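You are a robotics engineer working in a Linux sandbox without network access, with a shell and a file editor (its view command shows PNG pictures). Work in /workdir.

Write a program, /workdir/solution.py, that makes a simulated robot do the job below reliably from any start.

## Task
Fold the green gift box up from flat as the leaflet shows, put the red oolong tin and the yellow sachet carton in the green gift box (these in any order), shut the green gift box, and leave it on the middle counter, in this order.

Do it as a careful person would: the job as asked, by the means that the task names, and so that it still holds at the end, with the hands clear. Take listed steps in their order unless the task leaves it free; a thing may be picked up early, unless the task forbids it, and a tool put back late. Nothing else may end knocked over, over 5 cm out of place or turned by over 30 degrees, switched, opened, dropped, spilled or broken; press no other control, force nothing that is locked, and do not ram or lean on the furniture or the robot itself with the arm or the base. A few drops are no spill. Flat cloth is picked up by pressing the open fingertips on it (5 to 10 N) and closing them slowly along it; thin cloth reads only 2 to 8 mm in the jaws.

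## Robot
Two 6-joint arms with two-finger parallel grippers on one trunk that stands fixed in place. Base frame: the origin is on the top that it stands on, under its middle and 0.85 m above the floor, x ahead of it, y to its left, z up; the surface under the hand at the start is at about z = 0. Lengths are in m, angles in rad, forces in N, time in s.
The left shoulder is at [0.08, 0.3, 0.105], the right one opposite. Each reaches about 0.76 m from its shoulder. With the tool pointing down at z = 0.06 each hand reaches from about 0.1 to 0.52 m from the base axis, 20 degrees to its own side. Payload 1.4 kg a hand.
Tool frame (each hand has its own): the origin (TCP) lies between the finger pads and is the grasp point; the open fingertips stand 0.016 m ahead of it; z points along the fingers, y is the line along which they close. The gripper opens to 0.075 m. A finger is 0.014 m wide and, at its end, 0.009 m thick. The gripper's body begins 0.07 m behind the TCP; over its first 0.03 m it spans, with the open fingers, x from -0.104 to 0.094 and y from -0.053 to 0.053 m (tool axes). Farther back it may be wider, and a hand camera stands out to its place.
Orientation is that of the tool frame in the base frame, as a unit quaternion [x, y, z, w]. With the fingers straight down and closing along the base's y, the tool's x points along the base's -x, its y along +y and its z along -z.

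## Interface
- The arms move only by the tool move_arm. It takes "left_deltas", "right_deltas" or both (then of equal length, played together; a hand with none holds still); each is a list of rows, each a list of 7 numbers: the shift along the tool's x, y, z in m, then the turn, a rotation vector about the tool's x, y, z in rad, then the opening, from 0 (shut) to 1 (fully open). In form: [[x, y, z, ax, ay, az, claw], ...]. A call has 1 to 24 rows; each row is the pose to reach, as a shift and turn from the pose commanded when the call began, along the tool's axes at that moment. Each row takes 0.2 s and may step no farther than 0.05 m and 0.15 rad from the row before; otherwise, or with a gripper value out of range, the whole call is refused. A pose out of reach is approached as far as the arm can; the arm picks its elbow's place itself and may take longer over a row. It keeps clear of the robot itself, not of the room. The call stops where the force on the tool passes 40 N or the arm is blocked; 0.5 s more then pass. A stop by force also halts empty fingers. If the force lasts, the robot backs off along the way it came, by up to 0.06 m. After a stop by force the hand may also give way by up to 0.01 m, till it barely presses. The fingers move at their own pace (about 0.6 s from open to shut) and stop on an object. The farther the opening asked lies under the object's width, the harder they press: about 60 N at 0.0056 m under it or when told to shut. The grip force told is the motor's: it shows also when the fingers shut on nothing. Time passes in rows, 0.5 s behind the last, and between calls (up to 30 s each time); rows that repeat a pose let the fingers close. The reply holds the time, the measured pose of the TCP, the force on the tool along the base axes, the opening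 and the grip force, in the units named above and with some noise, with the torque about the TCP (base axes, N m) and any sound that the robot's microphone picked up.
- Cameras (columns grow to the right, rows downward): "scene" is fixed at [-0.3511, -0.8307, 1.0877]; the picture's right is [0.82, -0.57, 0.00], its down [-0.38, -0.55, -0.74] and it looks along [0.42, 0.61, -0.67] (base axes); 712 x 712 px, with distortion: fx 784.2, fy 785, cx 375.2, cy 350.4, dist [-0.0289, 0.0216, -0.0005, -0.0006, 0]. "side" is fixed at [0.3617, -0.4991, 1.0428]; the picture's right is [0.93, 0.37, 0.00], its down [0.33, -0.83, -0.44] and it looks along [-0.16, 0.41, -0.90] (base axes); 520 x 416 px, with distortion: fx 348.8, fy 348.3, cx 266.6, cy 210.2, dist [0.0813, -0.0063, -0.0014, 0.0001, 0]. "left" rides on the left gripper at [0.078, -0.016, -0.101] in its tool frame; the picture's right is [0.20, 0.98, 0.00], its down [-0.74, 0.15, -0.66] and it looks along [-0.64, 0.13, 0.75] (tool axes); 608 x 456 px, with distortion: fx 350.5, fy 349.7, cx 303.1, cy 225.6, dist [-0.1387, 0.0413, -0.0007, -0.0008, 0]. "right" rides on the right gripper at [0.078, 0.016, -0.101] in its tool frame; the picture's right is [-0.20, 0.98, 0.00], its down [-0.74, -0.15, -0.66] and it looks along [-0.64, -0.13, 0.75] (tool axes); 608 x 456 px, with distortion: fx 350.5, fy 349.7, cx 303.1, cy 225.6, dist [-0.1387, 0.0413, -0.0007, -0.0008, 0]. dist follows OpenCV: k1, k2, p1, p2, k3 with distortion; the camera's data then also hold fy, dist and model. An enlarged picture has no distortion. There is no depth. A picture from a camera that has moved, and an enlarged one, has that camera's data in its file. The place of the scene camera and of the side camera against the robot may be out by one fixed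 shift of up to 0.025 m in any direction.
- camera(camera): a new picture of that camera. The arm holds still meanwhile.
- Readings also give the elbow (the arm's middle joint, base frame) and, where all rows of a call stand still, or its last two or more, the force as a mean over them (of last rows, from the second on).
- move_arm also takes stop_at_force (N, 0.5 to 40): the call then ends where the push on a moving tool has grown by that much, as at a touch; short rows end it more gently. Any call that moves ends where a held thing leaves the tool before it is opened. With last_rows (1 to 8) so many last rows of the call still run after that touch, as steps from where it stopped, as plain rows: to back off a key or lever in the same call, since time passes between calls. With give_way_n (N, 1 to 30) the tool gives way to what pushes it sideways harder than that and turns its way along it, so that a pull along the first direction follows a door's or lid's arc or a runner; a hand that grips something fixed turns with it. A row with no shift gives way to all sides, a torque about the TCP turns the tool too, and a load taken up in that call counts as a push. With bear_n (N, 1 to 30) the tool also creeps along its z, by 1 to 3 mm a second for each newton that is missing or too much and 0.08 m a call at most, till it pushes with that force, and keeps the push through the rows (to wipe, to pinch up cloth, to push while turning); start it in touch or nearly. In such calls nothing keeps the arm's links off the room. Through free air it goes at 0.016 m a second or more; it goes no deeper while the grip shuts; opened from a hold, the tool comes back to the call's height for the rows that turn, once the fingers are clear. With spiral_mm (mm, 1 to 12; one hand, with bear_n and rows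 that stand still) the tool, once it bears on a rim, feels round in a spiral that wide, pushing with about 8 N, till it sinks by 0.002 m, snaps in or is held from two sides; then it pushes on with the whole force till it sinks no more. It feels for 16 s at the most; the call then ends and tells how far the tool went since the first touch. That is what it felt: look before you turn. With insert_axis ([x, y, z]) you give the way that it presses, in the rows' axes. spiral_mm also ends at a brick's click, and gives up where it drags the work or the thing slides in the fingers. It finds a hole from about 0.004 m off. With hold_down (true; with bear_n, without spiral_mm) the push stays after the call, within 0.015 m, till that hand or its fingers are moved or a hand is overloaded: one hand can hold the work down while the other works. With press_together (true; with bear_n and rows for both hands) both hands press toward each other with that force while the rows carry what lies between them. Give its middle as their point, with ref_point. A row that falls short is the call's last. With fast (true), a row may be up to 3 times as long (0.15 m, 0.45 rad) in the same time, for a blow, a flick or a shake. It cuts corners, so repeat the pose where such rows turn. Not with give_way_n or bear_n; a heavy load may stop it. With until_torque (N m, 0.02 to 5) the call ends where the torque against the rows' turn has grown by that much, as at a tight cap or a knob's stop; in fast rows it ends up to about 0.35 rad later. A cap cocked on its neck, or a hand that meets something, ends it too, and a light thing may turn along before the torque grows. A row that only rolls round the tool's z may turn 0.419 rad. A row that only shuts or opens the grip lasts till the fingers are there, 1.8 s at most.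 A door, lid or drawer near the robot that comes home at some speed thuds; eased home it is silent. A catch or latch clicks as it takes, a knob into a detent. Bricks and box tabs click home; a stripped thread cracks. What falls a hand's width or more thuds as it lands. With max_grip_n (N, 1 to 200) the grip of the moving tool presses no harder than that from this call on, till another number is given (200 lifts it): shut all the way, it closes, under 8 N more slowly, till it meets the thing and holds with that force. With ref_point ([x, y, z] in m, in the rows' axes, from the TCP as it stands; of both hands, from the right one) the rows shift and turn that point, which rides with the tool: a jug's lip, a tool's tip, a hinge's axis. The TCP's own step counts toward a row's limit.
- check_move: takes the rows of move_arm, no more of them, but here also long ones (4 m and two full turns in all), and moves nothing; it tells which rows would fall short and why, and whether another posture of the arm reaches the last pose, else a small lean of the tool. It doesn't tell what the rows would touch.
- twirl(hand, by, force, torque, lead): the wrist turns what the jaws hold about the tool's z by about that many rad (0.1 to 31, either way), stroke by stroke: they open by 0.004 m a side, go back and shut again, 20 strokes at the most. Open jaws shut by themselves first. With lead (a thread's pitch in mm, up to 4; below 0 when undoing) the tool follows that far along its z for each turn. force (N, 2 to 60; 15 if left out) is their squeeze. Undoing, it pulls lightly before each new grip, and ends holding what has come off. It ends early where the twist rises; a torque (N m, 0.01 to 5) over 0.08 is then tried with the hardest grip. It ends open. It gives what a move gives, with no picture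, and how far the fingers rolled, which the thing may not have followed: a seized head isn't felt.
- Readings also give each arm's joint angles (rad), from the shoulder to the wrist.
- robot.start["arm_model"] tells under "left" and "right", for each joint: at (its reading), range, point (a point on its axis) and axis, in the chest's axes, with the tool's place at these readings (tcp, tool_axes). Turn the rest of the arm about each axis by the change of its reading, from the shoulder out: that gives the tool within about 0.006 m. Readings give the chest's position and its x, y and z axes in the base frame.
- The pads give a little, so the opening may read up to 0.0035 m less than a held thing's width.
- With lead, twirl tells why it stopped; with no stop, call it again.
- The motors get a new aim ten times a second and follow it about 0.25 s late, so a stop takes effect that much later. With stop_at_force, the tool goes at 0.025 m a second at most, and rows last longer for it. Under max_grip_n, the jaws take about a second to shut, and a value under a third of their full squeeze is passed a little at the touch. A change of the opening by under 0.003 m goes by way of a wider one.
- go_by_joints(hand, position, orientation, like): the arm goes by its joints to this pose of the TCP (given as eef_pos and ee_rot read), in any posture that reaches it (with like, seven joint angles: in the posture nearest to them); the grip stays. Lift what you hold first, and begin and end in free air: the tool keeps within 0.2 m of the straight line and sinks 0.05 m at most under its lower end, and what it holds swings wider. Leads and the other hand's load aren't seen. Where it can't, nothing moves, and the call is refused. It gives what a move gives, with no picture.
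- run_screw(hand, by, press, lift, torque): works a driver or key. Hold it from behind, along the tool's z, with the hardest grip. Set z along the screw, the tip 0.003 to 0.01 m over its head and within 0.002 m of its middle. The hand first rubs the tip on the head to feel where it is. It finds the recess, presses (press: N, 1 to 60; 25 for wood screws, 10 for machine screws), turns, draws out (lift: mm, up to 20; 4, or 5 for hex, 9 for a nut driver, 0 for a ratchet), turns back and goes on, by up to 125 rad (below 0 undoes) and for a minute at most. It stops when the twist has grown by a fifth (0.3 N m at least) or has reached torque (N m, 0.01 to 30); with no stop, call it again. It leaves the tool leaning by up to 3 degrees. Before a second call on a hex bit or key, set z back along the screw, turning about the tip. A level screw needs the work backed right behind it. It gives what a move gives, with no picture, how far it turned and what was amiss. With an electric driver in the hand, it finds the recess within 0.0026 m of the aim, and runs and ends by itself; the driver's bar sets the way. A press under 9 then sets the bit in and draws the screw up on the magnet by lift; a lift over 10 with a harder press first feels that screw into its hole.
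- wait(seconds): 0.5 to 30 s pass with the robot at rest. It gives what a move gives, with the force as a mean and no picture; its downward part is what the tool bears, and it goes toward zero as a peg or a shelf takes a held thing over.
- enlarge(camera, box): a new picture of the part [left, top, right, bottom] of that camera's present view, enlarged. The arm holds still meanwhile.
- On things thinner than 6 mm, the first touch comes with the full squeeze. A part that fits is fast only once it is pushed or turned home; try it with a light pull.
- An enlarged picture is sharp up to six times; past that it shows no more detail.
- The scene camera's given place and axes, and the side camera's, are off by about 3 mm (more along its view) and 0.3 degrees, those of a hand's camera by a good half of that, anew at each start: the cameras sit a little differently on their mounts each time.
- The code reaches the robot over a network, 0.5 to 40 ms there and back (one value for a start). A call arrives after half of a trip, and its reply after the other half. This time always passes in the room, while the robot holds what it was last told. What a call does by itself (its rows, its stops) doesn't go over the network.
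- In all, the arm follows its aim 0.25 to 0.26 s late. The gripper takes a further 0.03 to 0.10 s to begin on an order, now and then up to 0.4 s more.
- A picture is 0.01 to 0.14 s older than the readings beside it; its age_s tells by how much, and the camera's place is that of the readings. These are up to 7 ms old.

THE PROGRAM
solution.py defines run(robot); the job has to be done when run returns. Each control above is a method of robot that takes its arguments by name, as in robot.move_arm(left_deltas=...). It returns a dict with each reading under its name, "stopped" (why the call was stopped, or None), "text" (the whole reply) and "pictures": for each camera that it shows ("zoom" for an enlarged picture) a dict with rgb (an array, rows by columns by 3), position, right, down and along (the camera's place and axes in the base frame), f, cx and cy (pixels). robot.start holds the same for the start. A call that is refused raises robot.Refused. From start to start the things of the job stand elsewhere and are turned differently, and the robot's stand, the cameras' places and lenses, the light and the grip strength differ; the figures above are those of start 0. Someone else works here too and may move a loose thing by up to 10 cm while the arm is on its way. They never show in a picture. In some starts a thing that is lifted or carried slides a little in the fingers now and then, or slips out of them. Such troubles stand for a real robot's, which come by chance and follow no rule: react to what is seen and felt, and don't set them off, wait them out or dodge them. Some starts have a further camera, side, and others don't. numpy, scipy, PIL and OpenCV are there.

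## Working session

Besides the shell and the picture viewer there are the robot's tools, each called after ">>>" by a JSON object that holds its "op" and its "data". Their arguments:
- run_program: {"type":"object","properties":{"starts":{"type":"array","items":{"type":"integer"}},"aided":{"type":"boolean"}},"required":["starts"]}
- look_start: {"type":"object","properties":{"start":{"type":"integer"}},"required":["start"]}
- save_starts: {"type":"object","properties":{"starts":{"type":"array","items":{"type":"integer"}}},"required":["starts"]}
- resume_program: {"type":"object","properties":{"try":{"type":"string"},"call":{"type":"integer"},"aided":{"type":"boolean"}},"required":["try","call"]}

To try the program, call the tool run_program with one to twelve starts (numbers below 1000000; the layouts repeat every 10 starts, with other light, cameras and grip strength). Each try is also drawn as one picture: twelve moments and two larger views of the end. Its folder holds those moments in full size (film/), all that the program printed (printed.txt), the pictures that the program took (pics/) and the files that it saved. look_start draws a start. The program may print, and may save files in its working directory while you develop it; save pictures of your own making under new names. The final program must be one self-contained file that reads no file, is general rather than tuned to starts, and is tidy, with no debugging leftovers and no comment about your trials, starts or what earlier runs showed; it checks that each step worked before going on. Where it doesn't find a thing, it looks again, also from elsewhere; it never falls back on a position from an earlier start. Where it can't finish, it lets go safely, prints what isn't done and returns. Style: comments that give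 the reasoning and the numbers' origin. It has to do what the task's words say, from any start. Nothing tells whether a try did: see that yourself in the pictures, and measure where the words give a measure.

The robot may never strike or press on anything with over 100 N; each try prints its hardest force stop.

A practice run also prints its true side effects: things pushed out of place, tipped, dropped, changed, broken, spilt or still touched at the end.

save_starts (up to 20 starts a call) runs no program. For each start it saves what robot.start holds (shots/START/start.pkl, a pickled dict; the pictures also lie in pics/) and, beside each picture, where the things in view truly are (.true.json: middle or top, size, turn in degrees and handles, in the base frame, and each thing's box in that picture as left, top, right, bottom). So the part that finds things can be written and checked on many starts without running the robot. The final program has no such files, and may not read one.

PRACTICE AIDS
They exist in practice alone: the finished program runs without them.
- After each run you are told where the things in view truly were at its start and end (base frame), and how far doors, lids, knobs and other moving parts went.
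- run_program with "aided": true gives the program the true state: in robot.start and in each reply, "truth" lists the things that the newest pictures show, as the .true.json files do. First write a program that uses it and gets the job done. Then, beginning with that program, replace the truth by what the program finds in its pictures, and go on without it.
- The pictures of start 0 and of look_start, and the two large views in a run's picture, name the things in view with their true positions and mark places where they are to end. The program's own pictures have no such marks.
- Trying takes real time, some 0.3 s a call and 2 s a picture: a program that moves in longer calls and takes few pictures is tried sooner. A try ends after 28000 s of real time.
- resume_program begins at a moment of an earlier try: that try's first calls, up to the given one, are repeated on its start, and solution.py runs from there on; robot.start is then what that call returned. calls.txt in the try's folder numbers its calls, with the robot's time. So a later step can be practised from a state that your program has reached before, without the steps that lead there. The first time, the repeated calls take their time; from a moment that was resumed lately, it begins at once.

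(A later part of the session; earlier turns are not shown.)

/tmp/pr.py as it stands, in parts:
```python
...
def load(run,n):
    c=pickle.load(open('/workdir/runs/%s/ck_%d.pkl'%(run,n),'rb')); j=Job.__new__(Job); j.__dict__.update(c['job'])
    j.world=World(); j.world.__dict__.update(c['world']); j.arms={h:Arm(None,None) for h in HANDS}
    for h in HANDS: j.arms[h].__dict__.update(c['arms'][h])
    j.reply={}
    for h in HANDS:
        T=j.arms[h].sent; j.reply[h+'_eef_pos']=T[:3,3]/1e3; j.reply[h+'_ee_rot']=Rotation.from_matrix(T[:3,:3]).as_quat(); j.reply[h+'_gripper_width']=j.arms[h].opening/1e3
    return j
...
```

```bash
cd /workdir; sed -n 30,130p src/d_motion.py; sed -n 165,317p src/d_motion.py
```

```text
def from_balls(points, others, radii):
    flat_, least = columns(points), np.inf
    squares = np.sum(flat_[:3] ** 2, 0) + 1
    for row, radius in zip(np.float32(np.c_[-2 * others, np.sum(others ** 2, 1)]), np.float32(radii)):
        least = np.minimum(least, np.sqrt(squares + row @ flat_) - radius)
    return least.reshape(points.shape[:-1])


class Arm:
    """What one arm was last told."""

    def __init__(self, reading, joints):
        self.sent = reading    # its command, in the robot's own terms
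        self.meant, self.opening, self.force = reading, OPEN, NIL    # and what that stands for
        self.joints, self.trend = joints, np.zeros(6)
        self.adrift = False    # after a stop its command is known only roughly
        self.load = None       # the item in its jaws


class Motion:
    """Moves the fingertips in true coordinates, and takes pictures."""

    def __init__(self, robot):
        self.robot, self.reply, self.world, self.clicked = robot, robot.start, World(), False
        self.arms = {hand: Arm(self.reading(hand), self.joints(hand)) for hand in HANDS}
        pictures = robot.start['pictures']
        self.mounts = {hand: inv(self.reading(hand)) @ given_pose(pictures[hand]) for hand in HANDS}
        self.wary = 0    # further room kept from the robot itself, after the controller has objected to a way
        self.tints = collections.defaultdict(list)
        self.wide = {source: self.develop(picture, source) for source, picture in pictures.items()}
        self.fixed = [source for source in ('scene', 'side') if source in pictures]

    def call(self, tool, **arguments):
        try:
            reply = getattr(self.robot, tool)(**arguments)
        except self.robot.Refused as refusal:
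            raise Trouble(f'{tool} was refused: {refusal}')
        if 'left_eef_pos' in reply:
            self.reply = reply
        self.clicked |= 'heard: click' in reply['text']
        return reply

    def wait(self, seconds):
        self.call('wait', seconds=seconds)

    def reading(self, hand):
        return pose(np.array(self.reply[hand + '_eef_pos']) * 1e3, Rotation.from_quat(self.reply[hand + '_ee_rot']).as_matrix())

    def joints(self, hand):
        return inverse(hand, self.reading(hand))[0]

    def width(self, hand):
        return self.reply[hand + '_gripper_width'] * 1e3

    def tool(self, hand):
        """Where the tool truly is. Joints that trail by more than their slack bear a load, and bend under it."""
        q, calibration = self.joints(hand), self.world.calibration(hand)
        trail = inverse(hand, self.arms[hand].sent)[0] - q
        load = np.sign(trail) * np.maximum(abs(trail) - SLACK, 0) / GIVE
        return true_tool(hand, calibration, q - flex(calibration) * load)

    def posture(self, hand, T):
        """True joint angles for a true tool pose, and their margin to the limits of the readings."""
        calibration = self.world.calibration(hand)
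        q, margin = inverse(hand, inv(footing(hand, calibration)) @ T)
        read = q - offsets(hand, calibration, q)
        return q, min(margin + .05, np.min(read - LOW), np.min(HIGH - read))

    def bodies(self, hand, q, opening):
        """The arm's balls at each row of true joint angles: where they are, and where the controller takes them to be."""
        q, calibration = np.atleast_2d(q), self.world.calibration(hand)
        return (apply(footing(hand, calibration), balls(hand, q, opening)),
                balls(hand, q - offsets(hand, calibration, q.mean(0)), opening))

    def body(self, hand, T=None):
        """The same for one arm as it stands, or as it would with its tool at T."""
        q = self.posture(hand, self.tool(hand) if T is None else T)[0]
        return [part[0] for part in self.bodies(hand, q, self.width(hand))]

    # Pictures.

    def develop(self, picture, source):
        self.tints[source].append(tint_of(picture['rgb']))
        post = np.c_[np.r_[np.linspace(*POST, 14), [20 * Z]], [22] * 14 + [50]]
        robot_balls = np.vstack([np.c_[self.body(hand)[0], RADII] for hand in HANDS] + [post])
        return View(picture, source, np.median(self.tints[source], 0), robot_balls, self.mounts.get(source))

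    def view(self, source, points=None, margin=30):
        """A new picture, enlarged to these points and a margin round them if any are given."""
        if points is None:
            return self.develop(self.call('camera', camera=source)['pictures'][source], source)
        wide = self.wide[source]
        wide.pose = self.world.camera(wide, self.world.state)
        pixels = wide.pixels(points)
        low, high = pixels.min(0), pixels.max(0)
        share = np.clip(np.max((high - low + 2 * margin / wide.scale(points.mean(0))) / wide.size), 1 / 6, 1)
        corner = np.clip((low + high - share * wide.size) / 2, 0, (1 - share) * wide.size)
        frame = [int(x) for x in (*corner, *corner + share * wide.size)]
        return self.develop(self.call('enlarge', camera=source, box=frame)['pictures']['zoom'], source)

    # Moves along given ways.
        self.send({hand: part + part[-1:] * rest for hand, part in rows.items()}, options)

    def send(self, rows, options):
        """Plays rows of (command, opening), 24 to a call and within the limits of a row."""
        for _ in range(40):
            batch, origin, last = {hand: [] for hand in rows}, [], {hand: self.arms[hand].sent for hand in rows}
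            for i, row in enumerate(zip(*rows.values())):
                count = int(max(np.max(np.divide(gap(last[hand], T), (49, 8.4))) for hand, (T, _) in zip(rows, row))) + 1
                for hand, (T, opening) in zip(rows, row):
                    batch[hand] += [(mix(last[hand], T, share), opening) for share in np.arange(1, count + 1) / count]
                    last[hand] = T
                origin += [i] * count
            deltas = {}
            for hand, part in batch.items():
                steps = [(inv(self.arms[hand].sent) @ T, opening) for T, opening in part[:24]]
                deltas[hand + '_deltas'] = [
                    np.r_[T[:3, 3] / 1e3, np.radians(rotvec(T[:3, :3])), np.clip(opening / OPEN, 0, 1)].tolist()
                    for T, opening in steps]
            reply = self.call('move_arm', **deltas, **options)
            stop = reply['stopped'] or next((line for line in reply['text'].split('\n') if 'out of reach' in line), None)
            if stop is None:
                for hand, part in batch.items():
                    self.arms[hand].sent = part[:24][-1][0]
                if len(origin) <= 24:
                    return
                rows = {hand: part[24:] for hand, part in batch.items()}
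                continue
            # A stop sets the commands of both hands to where they are.
            resting = {hand: (arm.sent, arm.opening) for hand, arm in self.arms.items()}
            for hand in HANDS if reply['stopped'] else rows:
                self.arms[hand].sent, self.arms[hand].adrift = self.reading(hand), True
            # Card that gives way between the jaws is taken for a thing that has left them: go on.
            if 'left the tool' not in stop or any(arm.load for arm in self.arms.values()):
                raise Trouble(stop)
            done = min(int(re.search(r'row (\d+)', stop).group(1)), len(origin)) - 1
            rows = {hand: batch[hand][done:] if hand in batch else [resting[hand]] * (len(origin) - done) for hand in HANDS}
        raise Trouble('a move was stopped again and again')

    def feel(self, poses):
        """How much higher than these poses the fingertips meet a surface. 5 mm too deep is about 15 N."""
        self.move_together({hand: [up(3) @ T, up(-5) @ T] for hand, T in poses.items()}, step=3)
        return {hand: (apply(self.tool(hand), TIP) - apply(T, TIP))[2] + .03 * max(self.reply[hand + '_wrist_force'][2], 0)
                for hand, T in poses.items()}

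    # Moves through free air.

    def gaps(self, hand, q, opening, other=None):
        """Gap from each ball of this arm, at each row of joint angles, to each obstacle. The other hand
        is where it stands, or at the pose given."""
        world, q, gaps = self.world, np.atleast_2d(q), {}
        poses, others = fold(world.angles, world.box), self.body(OTHER[hand], other)
        points, own = self.bodies(hand, q, opening)
        points, radii = points[:, :IN_HAND + 9], RADII[:IN_HAND + 9]
        gaps['other arm'] = from_balls(own[:, :IN_HAND + 9], others[1], RADII) - radii - 8
        if self.arms[hand].load:
            *_, knuckle, _, _, R = links(hand, q)
            held = apply(footing(hand, world.calibration(hand)), knuckle[:, None] + (HELD + HAND) @ np.swapaxes(R, 1, 2))
            points, radii = np.concatenate([points, held], 1), np.r_[radii, [17] * len(HELD)]
        flat_, shape = columns(points), (3, *points.shape[:2])
        for name, outside in zip(NAMES, OUTSIDE):
            u, v, z = (np.float32(inv(poses[name])[:3]) @ flat_).reshape(shape)
            gaps[name] = np.sqrt(lookup(outside, u, v) ** 2 + np.maximum(abs(z - CARD / 2) - CARD / 2, 0) ** 2) - radii
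        for name, T in world.items.items():
            local = (np.float32(inv(T)[:3]) @ flat_).reshape(shape)
            gaps[name] = norm(np.maximum(abs(local) - ITEMS[name][:, None, None] / 2, 0), axis=0) - radii
        gaps['counter'] = points[..., 2] - radii
        if world.leaflet:
            foot, right, left = world.leaflet
            before = (foot + LEAFLET_LEAN * points[..., 2] - points[..., 0]) * .91
            beside = np.maximum(right - points[..., 1], points[..., 1] - left) - 30
            gaps['leaflet'] = np.maximum(before, beside) - radii - 5
        gaps['other hand'] = from_balls(points, others[0][:IN_HAND], RADII[:IN_HAND]) - radii - 3
        near, foot = own[:, :IN_HAND + 3], FOOT[hand]
        gaps['robot'] = np.min([from_rod(near, foot - 100 * Z, foot - 31 * Z) - 62,
                                from_rod(near, own[:, IN_HAND + 13, None], own[:, IN_HAND + 8, None]) - 45,
                                length(near - 26 * Z) - 50, from_rod(near, *POST) - 19,
                                length(near - [-17, foot[1], -2]) - 138], 0) - RADII[:IN_HAND + 3] - SHY
        return gaps

    def room(self, hand, q, opening):
        return np.min([part.min(1) for part in self.gaps(hand, q, opening).values()], 0)

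    def ease(self, hand, T, opening, other=None, force=NIL):
        """What a working pose, and the command that presses from it, have to spare (up to 15 mm): from the robot,
        the leaflet and the joints' limits."""
        q, margin = self.posture(hand, T)
        gaps = self.gaps(hand, [q, q + GIVE * torques(hand, q, force)[1]], opening, other)
        return min(15, 80 * margin, *[gaps[name].min() for name in ('robot', 'other arm', 'other hand', 'leaflet') if name in gaps])

    def toll(self, hand, q, opening):
        """What a mm of way costs at each row of joint angles, and the least room there. The cost rises steeply
        under 22 mm: a light touch would shift the card."""
        room = np.array([part.min(1) + SURE.get(name, 0) - self.wary * (name in ('robot', 'other arm'))
                         for name, part in self.gaps(hand, q, opening).items()])
        lack = np.maximum(22 - room, 0)
        return 1 + np.sum((lack / 4) ** 2 + (lack / 9) ** 6, 0), room.min(0)

    def survey(self, hand, starts, ends, opening, stride):
        """For legs that are straight in joint space: their costs, and postures along them with the room there."""
        lengths = norm((ends - starts) * LEVER, axis=1)
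        counts = (lengths / stride).astype(int) + 1
        q = np.vstack([a + np.outer(np.arange(n) + .5, b - a) / n for a, b, n in zip(starts, ends, counts)])
        toll, room = np.hstack([self.toll(hand, part, opening) for part in np.array_split(q, len(q) // 800 + 1)])
        cuts = np.cumsum(counts)[:-1]
        return 10 + lengths * np.add.reduceat(toll, np.r_[0, cuts]) / counts, np.split(q, cuts), np.split(room, cuts)

    def vias(self, hand, corners, opening, chance, spread):
        """Postures with room at which a way may bend: back from its ends, and scattered round it."""
        stand, poses = footing(hand, self.world.calibration(hand)), []
        for q in corners[[0, -1]]:
            T = stand @ forward(hand, q)
            poses += [T @ up(-chance.uniform(20, 90)), up(chance.uniform(20, 70)) @ T]
        marks = np.r_[0, np.cumsum(norm(np.diff(corners, axis=0) * LEVER, axis=1))]
        line = np.array([np.interp(np.linspace(0, marks[-1], 12), marks, column) for column in corners.T]).T
        groups = [[self.posture(hand, T)[0]] for T in poses]
        for q in np.repeat(line, [3] + [2] * 10 + [3], 0):    # of each group, the nearest with room is taken
            T, reach = stand @ forward(hand, q), spread * chance.uniform(.3, 1)
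            groups.append([self.posture(hand, pose(reach * chance.normal(size=3)) @ T)[0] for _ in range(3)]
                          + list(q + chance.normal(size=(9, 6)) * reach / LEVER))
        q = np.clip(np.vstack(groups), LOW + .1, HIGH - .1)
        tolls = np.split(self.toll(hand, q, opening)[0], np.cumsum([len(group) for group in groups])[:-1])
        q = np.split(q, np.cumsum([len(group) for group in groups])[:-1])
        return [group[np.argmin(toll)] for group, toll in zip(q, tolls) if toll.min() < 60]

    def route(self, hand, q0, q1, opening):
        """A way with room, as legs of postures and the room at them. It begins straight, and is bent at
        scattered postures for as long as that is needed: all legs between them are surveyed roughly, and
        those of the cheapest chain closely."""
        chance, corners = np.random.default_rng(len(self.tints['scene'])), np.array([q0, q1])
        ends = self.toll(hand, corners, opening)[1]
        for spread, enough in ((70, 19), (40, 15), (110, 12), (30, 10), (150, 8), (50, 6), (90, 4), (25, 0), (25, -5)):
            _, postures, rooms = self.survey(hand, corners[:-1], corners[1:], opening, 7)
            gone = 7 * np.arange(sum(map(len, rooms)))    # near its ends a way cannot have much more room than these
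            needed = np.minimum(min(enough, 0) - 1 + np.minimum(ends[0] + gone / 6, ends[1] + gone[::-1] / 6), enough)
            if ends[1] < -15:
                break
            if np.all(np.concatenate(rooms) >= needed):
                return [(np.r_[q, [end]], room) for q, end, room in zip(postures, corners[1:], rooms)]
            nodes = np.array([q0, q1, *corners[1:-1], *self.vias(hand, corners, opening, chance, spread)])
            a, b = np.triu_indices(len(nodes), 1)
            costs, close = np.zeros((len(nodes),) * 2), np.zeros((len(nodes),) * 2, bool)
            costs[a, b] = self.survey(hand, nodes[a], nodes[b], opening, 50)[0]
            while True:
                before, chain = dijkstra(costs, False, 1, return_predecessors=True)[1], [0]
                while chain[-1] != 1:
                    chain.append(before[chain[-1]])
                a, b = np.sort([chain[:-1], chain[1:]], 0)
                if close[a, b].all():
                    break
                costs[a, b], close[a, b] = self.survey(hand, nodes[a], nodes[b], opening, 9)[0], True
            corners = nodes[chain]
        raise Blocked(f'there is no free way for the {hand} hand')
```

```bash
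cd /workdir; ls runs/098_start207/pics | awk -F_ '$1>=600 && $1<720' | grep -E "left.png|scene.png|side.png" | tr '\n' ' '; python3 - <<'E'
import cv2,glob,json,numpy as np
d='/workdir/runs/098_start207/pics/'
fs=[f for f in sorted(glob.glob(d+'*_left.png')) if int(f.split('/')[-1].split('_')[0])>=600][:6]
print(fs)
for f in fs: print(f[-14:], {k:np.round(v,3).tolist() for k,v in json.load(open(f.replace('.png','.json'))).items() if k in('position','along','right','down')})
ims=[cv2.imread(f) for f in fs]
cv2.imwrite('/tmp/m.png',np.vstack([np.hstack(ims[:3]),np.hstack(ims[3:6])]))
E
```

```text
602_scene.png 603_side.png 606_left.png 622_left.png 641_left.png 657_left.png 676_left.png 692_left.png 711_left.png ['/workdir/runs/098_start207/pics/606_left.png', '/workdir/runs/098_start207/pics/622_left.png', '/workdir/runs/098_start207/pics/641_left.png', '/workdir/runs/098_start207/pics/657_left.png', '/workdir/runs/098_start207/pics/676_left.png', '/workdir/runs/098_start207/pics/692_left.png']
s/606_left.png {'position': [0.174, 0.233, 0.158], 'right': [0.994, -0.109, -0.032], 'down': [-0.041, -0.606, 0.795], 'along': [-0.106, -0.788, -0.606]}
s/622_left.png {'position': [0.14, 0.223, 0.258], 'right': [0.77, 0.636, -0.053], 'down': [0.382, -0.392, 0.837], 'along': [0.512, -0.664, -0.545]}
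s/641_left.png {'position': [0.171, 0.235, 0.158], 'right': [0.996, -0.078, -0.032], 'down': [-0.022, -0.608, 0.794], 'along': [-0.081, -0.79, -0.607]}
s/657_left.png {'position': [0.127, 0.242, 0.2], 'right': [0.781, 0.618, -0.092], 'down': [0.252, -0.177, 0.952], 'along': [0.572, -0.766, -0.294]}
s/676_left.png {'position': [0.17, 0.236, 0.157], 'right': [0.997, -0.066, -0.031], 'down': [-0.015, -0.6, 0.8], 'along': [-0.072, -0.797, -0.6]}
s/692_left.png {'position': [0.127, 0.239, 0.199], 'right': [0.779, 0.62, -0.093], 'down': [0.252, -0.174, 0.952], 'along': [0.574, -0.765, -0.292]}
```

View /tmp/m.png

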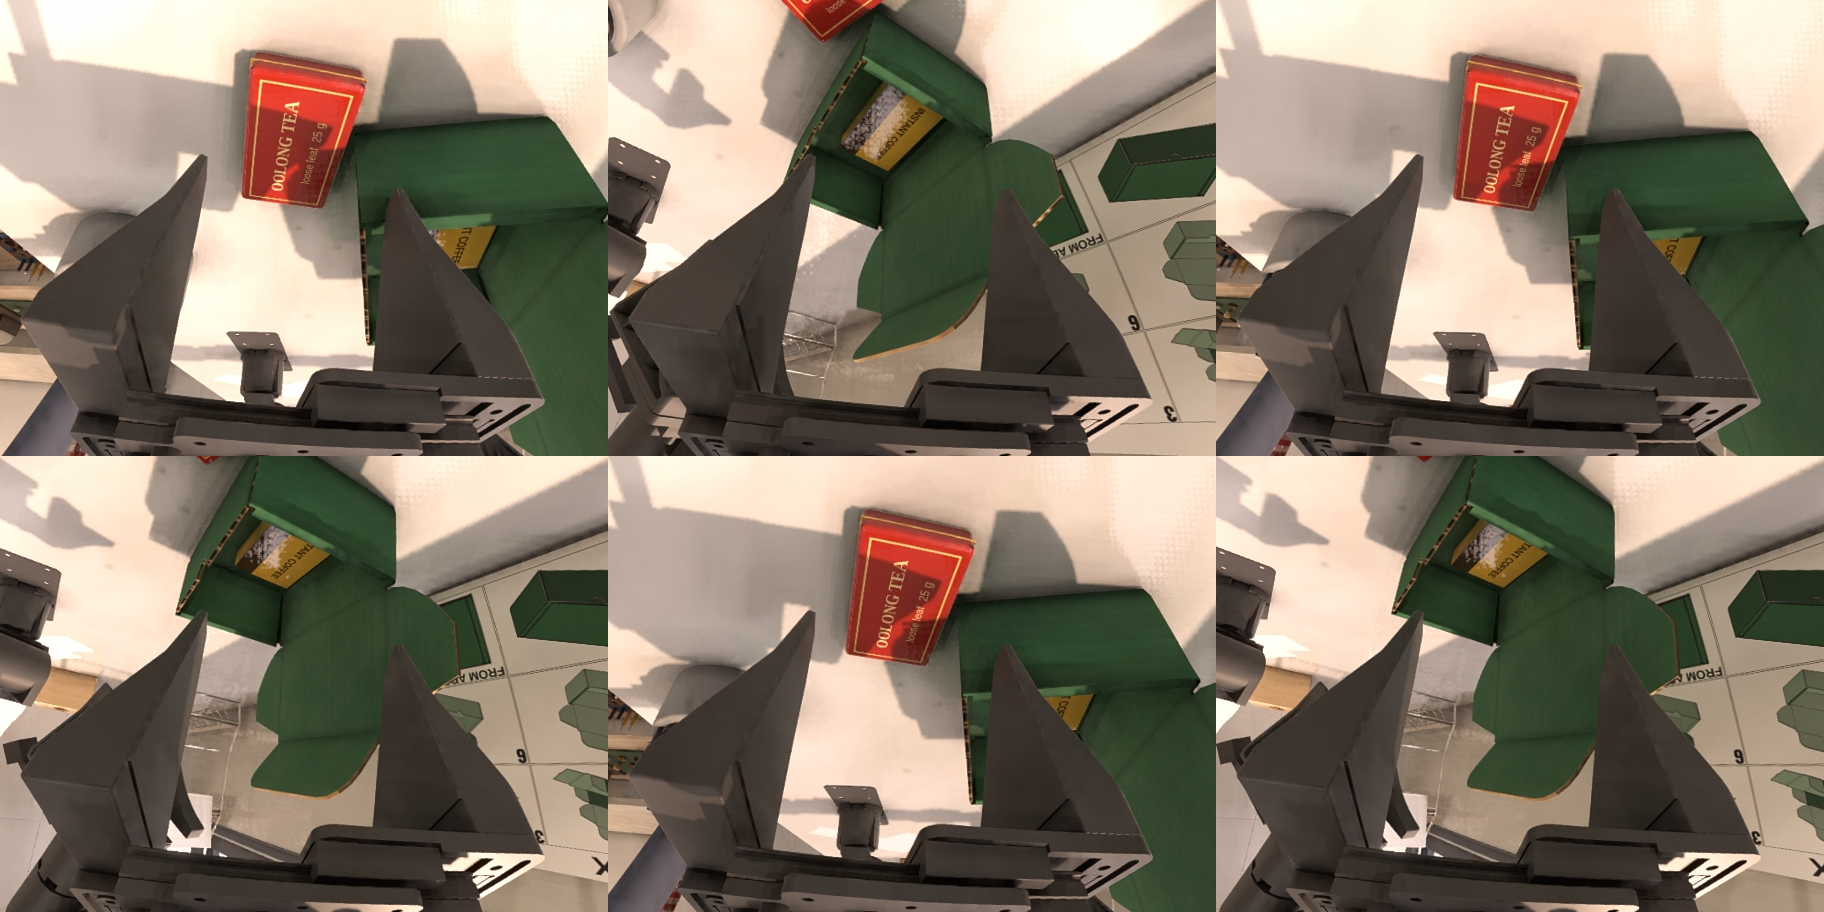

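View /workdir/runs/098_start207/film/10_1112s.png

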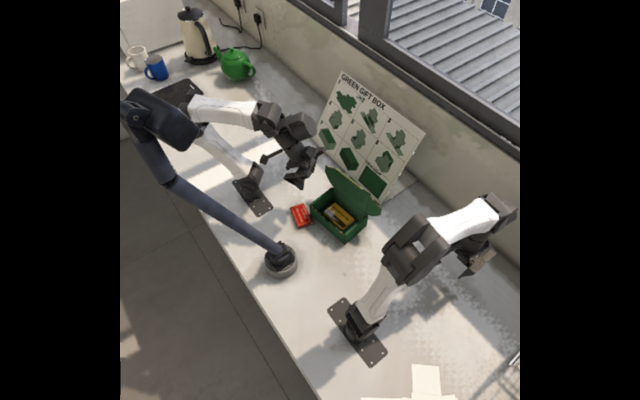

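```bash
cd /workdir; cat dev/wrap.py | cut -c1-230 | head -120; sed -n 36,46p src/e_bench.py; grep -n "def box" -A6 src/c_vision.py; grep -n "def expect" -A14 src/c_vision.py; sed -n 254,258p src/f_job.py; sed -n 1,22p src/f_job.py; ls runs/096_start167 | head -30; nproc
```

```text
# ======================================================================= DEV WRAPPER (not in the final program)
import glob as _glob, json as _json, pickle as _pickle, time as _time, traceback as _tb, os as _os, sys as _sys
np.set_printoptions(precision=1, suppress=True, linewidth=220)
TRUE = {'front wall': 'front', 'back wall': 'back', 'lid': 'lid', 'tuck flap': 'tuck'}
for _s, _k in (('left', 'L'), ('right', 'R')):
    TRUE.update({_s + ' ' + a: b + _k for a, b in (('front ear', 'front ear'), ('back ear', 'back ear'), ('lid wing', 'wing'), ('outer wall', 'outer'), ('wall top', 'top'), ('inner wall', 'inner'))})
CHEAT = False; STOP_AT = None; MAX_TROUBLES = 4; MAX_TIME = 1900; PROBE = False
class Halt(Exception): pass
def short(n): return n.replace('front ear', 'fe').replace('back ear', 'be').replace('outer', 'o').replace('inner', 'i').replace('wing', 'w').replace('top', 't').replace('front', 'F').replace('back', 'B')
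class Spy:
    def __init__(s, robot):
        s.r = robot; s.start = robot.start; s.Refused = robot.Refused; s.n = 0; s.truth = {}; s.fresh = {}; s.t = robot.start.get('time_s', 0)
        s.f = open('log.txt', 'w'); s.take(robot.start)
    def log(s, *a): print('%4d %6.1f' % (s.n, s.t), *a, file=s.f, flush=True)
    def take(s, r):
        for t in r.get('truth') or []: s.truth[t['name']] = t; s.fresh[t['name']] = s.n
        s.t = r.get('time_s', s.t)
    def __getattr__(s, tool):
        def f(**k):
            who = '<'.join(x.name for x in _tb.extract_stack(limit=12)[::-1] if x.name not in ('f', 'call', 'send', 'move_together', 'move', 'follow', '<listcomp>', 'work', 'run', 'step', '<module>', 'wrapped', '_run_code', '_run_
            s.n += 1
            try: r = getattr(s.r, tool)(**k)
            except s.Refused as e: s.log(tool, who, 'REFUSED', e); raise
            s.take(r)
            if tool in ('camera', 'enlarge'):
                for p in r['pictures'].values(): p['call'] = s.n
                return r
            hs = [h for h in HANDS if h + '_deltas' in k] or ([k['hand']] if 'hand' in k else [])
            extra = [l for l in r['text'].split('\n') if not re.match(r'(left_|right_|time_s|chest|done|truth)', l) and l.strip() and 'joints allow' not in l and 'head pan' not in l]
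            if 'would meet' in r['text']:
                P = [balls(h, inverse(h, pose(np.array(r[h + '_eef_pos']) * 1e3, Rotation.from_quat(r[h + '_ee_rot']).as_matrix()))[0], r[h + '_gripper_width'] * 1e3)[0] for h in HANDS]
                D = norm(P[0][:, None] - P[1][None], axis=2) - RADII[:, None] - RADII; a, b = np.unravel_index(D.argmin(), D.shape)
                s.log('MEET', a - IN_HAND, b - IN_HAND, '%.0f' % D.min(), r['left_joint angles'], r['right_joint angles'])
            s.log(tool[:4], who, *['%s%d F%s w%.1f g%.0f' % (h[0], len(k.get(h + '_deltas', ())), np.round(r[h + '_wrist_force']).astype(int), r[h + '_gripper_width'] * 1e3, r[h + '_finger_force']) for h in hs], ' | '.join(extra)[
            return r
        return f
    def delta(s):
        b, a = s.state()
        if b is None: return ''
        b0, a0 = s.__dict__.setdefault('seen', (b.copy(), dict(a))); out = []
        if norm(b[:2] - b0[:2]) > 3 or abs(b[2] - b0[2]) > 2 or abs(b[3] - b0[3]) > 1.5: out.append('box%d,%d,%d' % tuple(b[:3]) + ('^%d' % b[3] if b[3] else '')); b0[:] = b
        for n in a:
            if abs(a[n] - a0.get(n, 0)) > 2.5: out.append('%s%.0f' % (short(n), a[n])); a0[n] = a[n]
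        return '{' + ' '.join(out) + '}' if out else ''
    def state(s):
        b = s.truth.get('green gift box')
        return (None if b is None else np.array([b['centre'][0] * 1e3, b['centre'][1] * 1e3, wrap(b['yaw'] + 90), b['tilt']])), {v: s.truth['green gift box ' + k]['now'] for k, v in TRUE.items() if 'green gift box ' + k in s.truth
_view_init = View.__init__
def _init(self, picture, source, tint, robot_balls, mount=None):
    _view_init(self, picture, source, tint, robot_balls, mount)
    self.raw = dict(picture={k: v for k, v in picture.items() if k != 'rgb'}, jpg=cv2.imencode('.png', picture['rgb'][..., ::-1], [cv2.IMWRITE_PNG_COMPRESSION, 1])[1], source=source, tint=tint, robot_balls=robot_balls, mount=mount
View.__init__ = _init
SPY = None
def _record(name):
    inner = getattr(World, name)
    def wrapped(self, views, *a, **k):
        before = _pickle.dumps(self.__dict__); c0 = _time.process_time()
        out = inner(self, views, *a, **k); cpu = _time.process_time() - c0
        vs = views if isinstance(views, list) else [views]; tb, ta = SPY.state()
        with open('lk_%d_%s.pkl' % (SPY.n, name[-4:]), 'ab') as f: _pickle.dump(dict(n=SPY.n, name=name, before=before, after=self.__dict__, views=[v.raw for v in vs], a=a, k=k, truth=dict(SPY.truth), fresh=dict(SPY.fresh), out=ou
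        if name in ('update', 'find_blank', 'calibrate'):
            e = self.angles; txt = '%s[%s] fit %.2f n%d box %s' % (name[:6].upper(), ''.join(v.source[:2] for v in vs), self.agreement, 0, self.state[[0, 1, 5]])
            if tb is not None: txt += ' err %s' % (self.state[[0, 1, 5]] - tb[:3]) + (' TILT%d' % tb[3] if tb[3] else '')
            txt += ' ' + ' '.join('%s %.0f%s' % (short(n), e[n], '' if abs(e[n] - ta.get(n, e[n])) < 3 else '(%.0f%s)' % (ta[n], '!' * int(abs(e[n] - ta[n]) > 8))) for n in CREASES if abs(e[n]) > 3 or abs(ta.get(n, 0)) > 3)
            SPY.log(txt, 'cpu%.1f' % cpu)
            if CHEAT and name == 'update' and tb is not None:
                self.expect(flat(*tb[:3]), ta); self.covariance[:22], self.covariance[:, :22] = 0, 0; self.covariance[:22, :22] = np.eye(22); self.agreement = 1
        elif name == 'find_item':
            t = SPY.truth.get({'tin': 'red oolong tin', 'carton': 'yellow sachet carton'}[a[0]])
            SPY.log('ITEM', a[0], ''.join(v.source[:2] for v in vs), None if out is None else (out[:3, 3], round(bearing(out[:3, 0]) % 180)), t and ('true', np.array(t['centre']) * 1e3, t['yaw'] % 180, t['tilt']))
        else: SPY.log('LEAFLET', self.leaflet, [(t['centre'][0] * 1e3 - 96.5, t['centre'][1] * 1e3) for n, t in SPY.truth.items() if 'leaflet' in n])
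        return out
    setattr(World, name, wrapped)
for _n in ('update', 'find_blank', 'calibrate', 'find_item', 'find_leaflet'): _record(_n)
_gb = World.green_beyond
def _gb2(self, views, angles):
    out = _gb(self, views, angles); SPY.log('BEYOND', [_gb(self, [v], angles).round() for v in views]); return out
World.green_beyond = _gb2
class DevJob(Job):
    troubles = 0; hist = ()
    def checkpoint(s):
        s.wait(.5); r = s.reply
        d = {k: v for k, v in s.__dict__.items() if k not in ('robot', 'reply', 'wide', 'world', 'arms')}
        _pickle.dump(dict(job=d, world=s.world.__dict__, arms={h: a.__dict__ for h, a in s.arms.items()}, wide={k: v.raw for k, v in s.wide.items()}, n=SPY.n, truth=SPY.truth), open('ck_%d.pkl' % SPY.n, 'wb'))
        with open('ck.txt', 'a') as f: print(SPY.n, r['time_s'], *r['left_eef_pos'], *r['right_eef_pos'], file=f)
    def next_step(s):
        step = Job.next_step(s)
        label = step and ' '.join([step[0].__name__, *map(str, step[1:])])
        s.checkpoint()
        SPY.log('======', label, 'cpu %.0f' % _time.process_time()); s.hist += ('%s@%d' % (label and short(label).replace(' ', ''), SPY.n),)
        if SPY.t > MAX_TIME or STOP_AT and label and re.match(STOP_AT, label): raise Halt(label)
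        return step
    def recover(s):
        SPY.log('TROUBLE', _sys.exc_info()[1], '>'.join('%s:%d' % (x.name, x.lineno) for x in _tb.extract_tb(_sys.exc_info()[2])[1:]))
        s.troubles += 1; s.hist += ('!',)
        if s.troubles > MAX_TROUBLES: raise Halt('too many troubles')
        Job.recover(s)
def unraw(raw):
    return View({**raw['picture'], 'rgb': np.ascontiguousarray(cv2.imdecode(raw['jpg'], 1)[..., ::-1])}, raw['source'], raw['tint'], raw['robot_balls'], raw['mount'])
def restore(spy):
    r = spy.start; key = np.r_[r['time_s'] / 300, r['left_eef_pos'], r['right_eef_pos']]; best = []
    for f in _glob.glob('/workdir/runs/*/ck.txt'):
        for row in np.loadtxt(f, ndmin=2): best.append((round(norm(np.r_[row[1] / 300, row[2:]] - key), 4), f, int(row[0])))
    miss, f, n = min(best); print('resumed', f[14:-7], n, 'miss', miss)
    c = _pickle.load(open(f[:-4] + '_%d.pkl' % n, 'rb')); j = DevJob.__new__(DevJob); j.__dict__.update(c['job']); j.robot, j.reply = spy, r
    j.world = World(); j.world.__dict__.update(c['world']); j.arms = {h: Arm(None, None) for h in HANDS}
    for h in HANDS: j.arms[h].__dict__.update(c['arms'][h])
    j.wide = {k: unraw(v) for k, v in c['wide'].items()}; spy.n = c['n']; spy.truth = {**c['truth'], **spy.truth}; j.troubles = 0; j.hist = ()
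    for k, v in Bench_defaults().items(): j.__dict__.setdefault(k, v)
    return j
def Bench_defaults(): return {'clicked': True, 'wary': 0, 'unheard': set(), 'tries': collections.Counter()}
def first(job): pass
def run(robot):
    global SPY
    SPY = Spy(robot); job = None
    try:
        if robot.start['time_s'] > 0: job = restore(SPY); first(job)
        else: job = DevJob(SPY); job.get_bearings()
        job.work()
    except Trouble as e:
        super().__init__(robot)
        self.holder = None    # the hand that holds the box, and where
        self.packed = []

    def box(self):
        return flat(*self.world.state[[0, 1, 5]])

    def before_leaflet(self, distance, most):
        """An x that keeps this distance from the leaflet's foot."""
        return min(most, self.world.leaflet[0] - distance) if self.world.leaflet else most

148:    def box(self):
149-        x = self.state
150-        return pose(x[:3], spin([x[3], x[4], 0]) @ turn(Z, x[5]))
151-
152-    @property
153-    def angles(self):
154-        return dict(zip(CREASES, self.state[SLOT['creases']]))
163:    def expect(self, box=None, angles=()):
164-        if box is not None:
165-            self.state[:6] = [*box[:2, 3], 0, 0, 0, bearing(box[:3, 0])]
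166-        for name, angle in dict(angles).items():
167-            self.state[6 + CREASES.index(name)] = angle
168-
169-    def forget(self, box_spread, crease_spreads):
170-        """The box may have moved: start it afresh, level on the counter, and keep the calibration."""
171-        self.state[2:5] = 0
172-        self.covariance[:22], self.covariance[:, :22] = 0, 0
173-        self.covariance[:22, :22] = np.diag(np.r_[box_spread, crease_spreads] ** 2.)
174-
175-    def camera(self, view, state, wobble=np.zeros(6)):
176-        """True pose of a view's camera; wobble is what the calibration leaves unexplained in it."""
177-        part = state[SLOT[view.source]]
    # Pictures 3 to 5, one side after the other: the hand of that side works and the other one holds.

    def side_place(self, side):
        return flat(self.before_leaflet(135, 242), -35 * side, 0)

# ---------------------------------------------------------------------------------- the steps
# Folded card springs back: a crease held at some angle for five seconds comes to rest at about
# 0.66 x (angle - 12). So each is folded well past the angle that it is to keep. Of several creases
# in a row, the first to break takes all the folding; so the holder is set right beside the one meant.

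SETTLE = 5


def rest_angle(folded):
    return .66 * (folded - 12)


class Job(Bench):
    """The steps of the leaflet, and the choice of the next one."""

    def __init__(self, robot):
        super().__init__(robot)
        self.tries = collections.Counter()
        self.unheard = set()    # the sides that stand, but whose tabs have not clicked

    # Making room.

calls.txt
ck.txt
ck_125.pkl
ck_146.pkl
ck_161.pkl
ck_186.pkl
ck_224.pkl
ck_246.pkl
ck_257.pkl
ck_274.pkl
ck_284.pkl
ck_306.pkl
ck_345.pkl
ck_367.pkl
ck_37.pkl
ck_378.pkl
ck_397.pkl
ck_421.pkl
ck_453.pkl
ck_460.pkl
ck_482.pkl
ck_505.pkl
ck_53.pkl
ck_538.pkl
ck_566.pkl
ck_63.pkl
ck_85.pkl
ck_97.pkl
film
film.png
2
```

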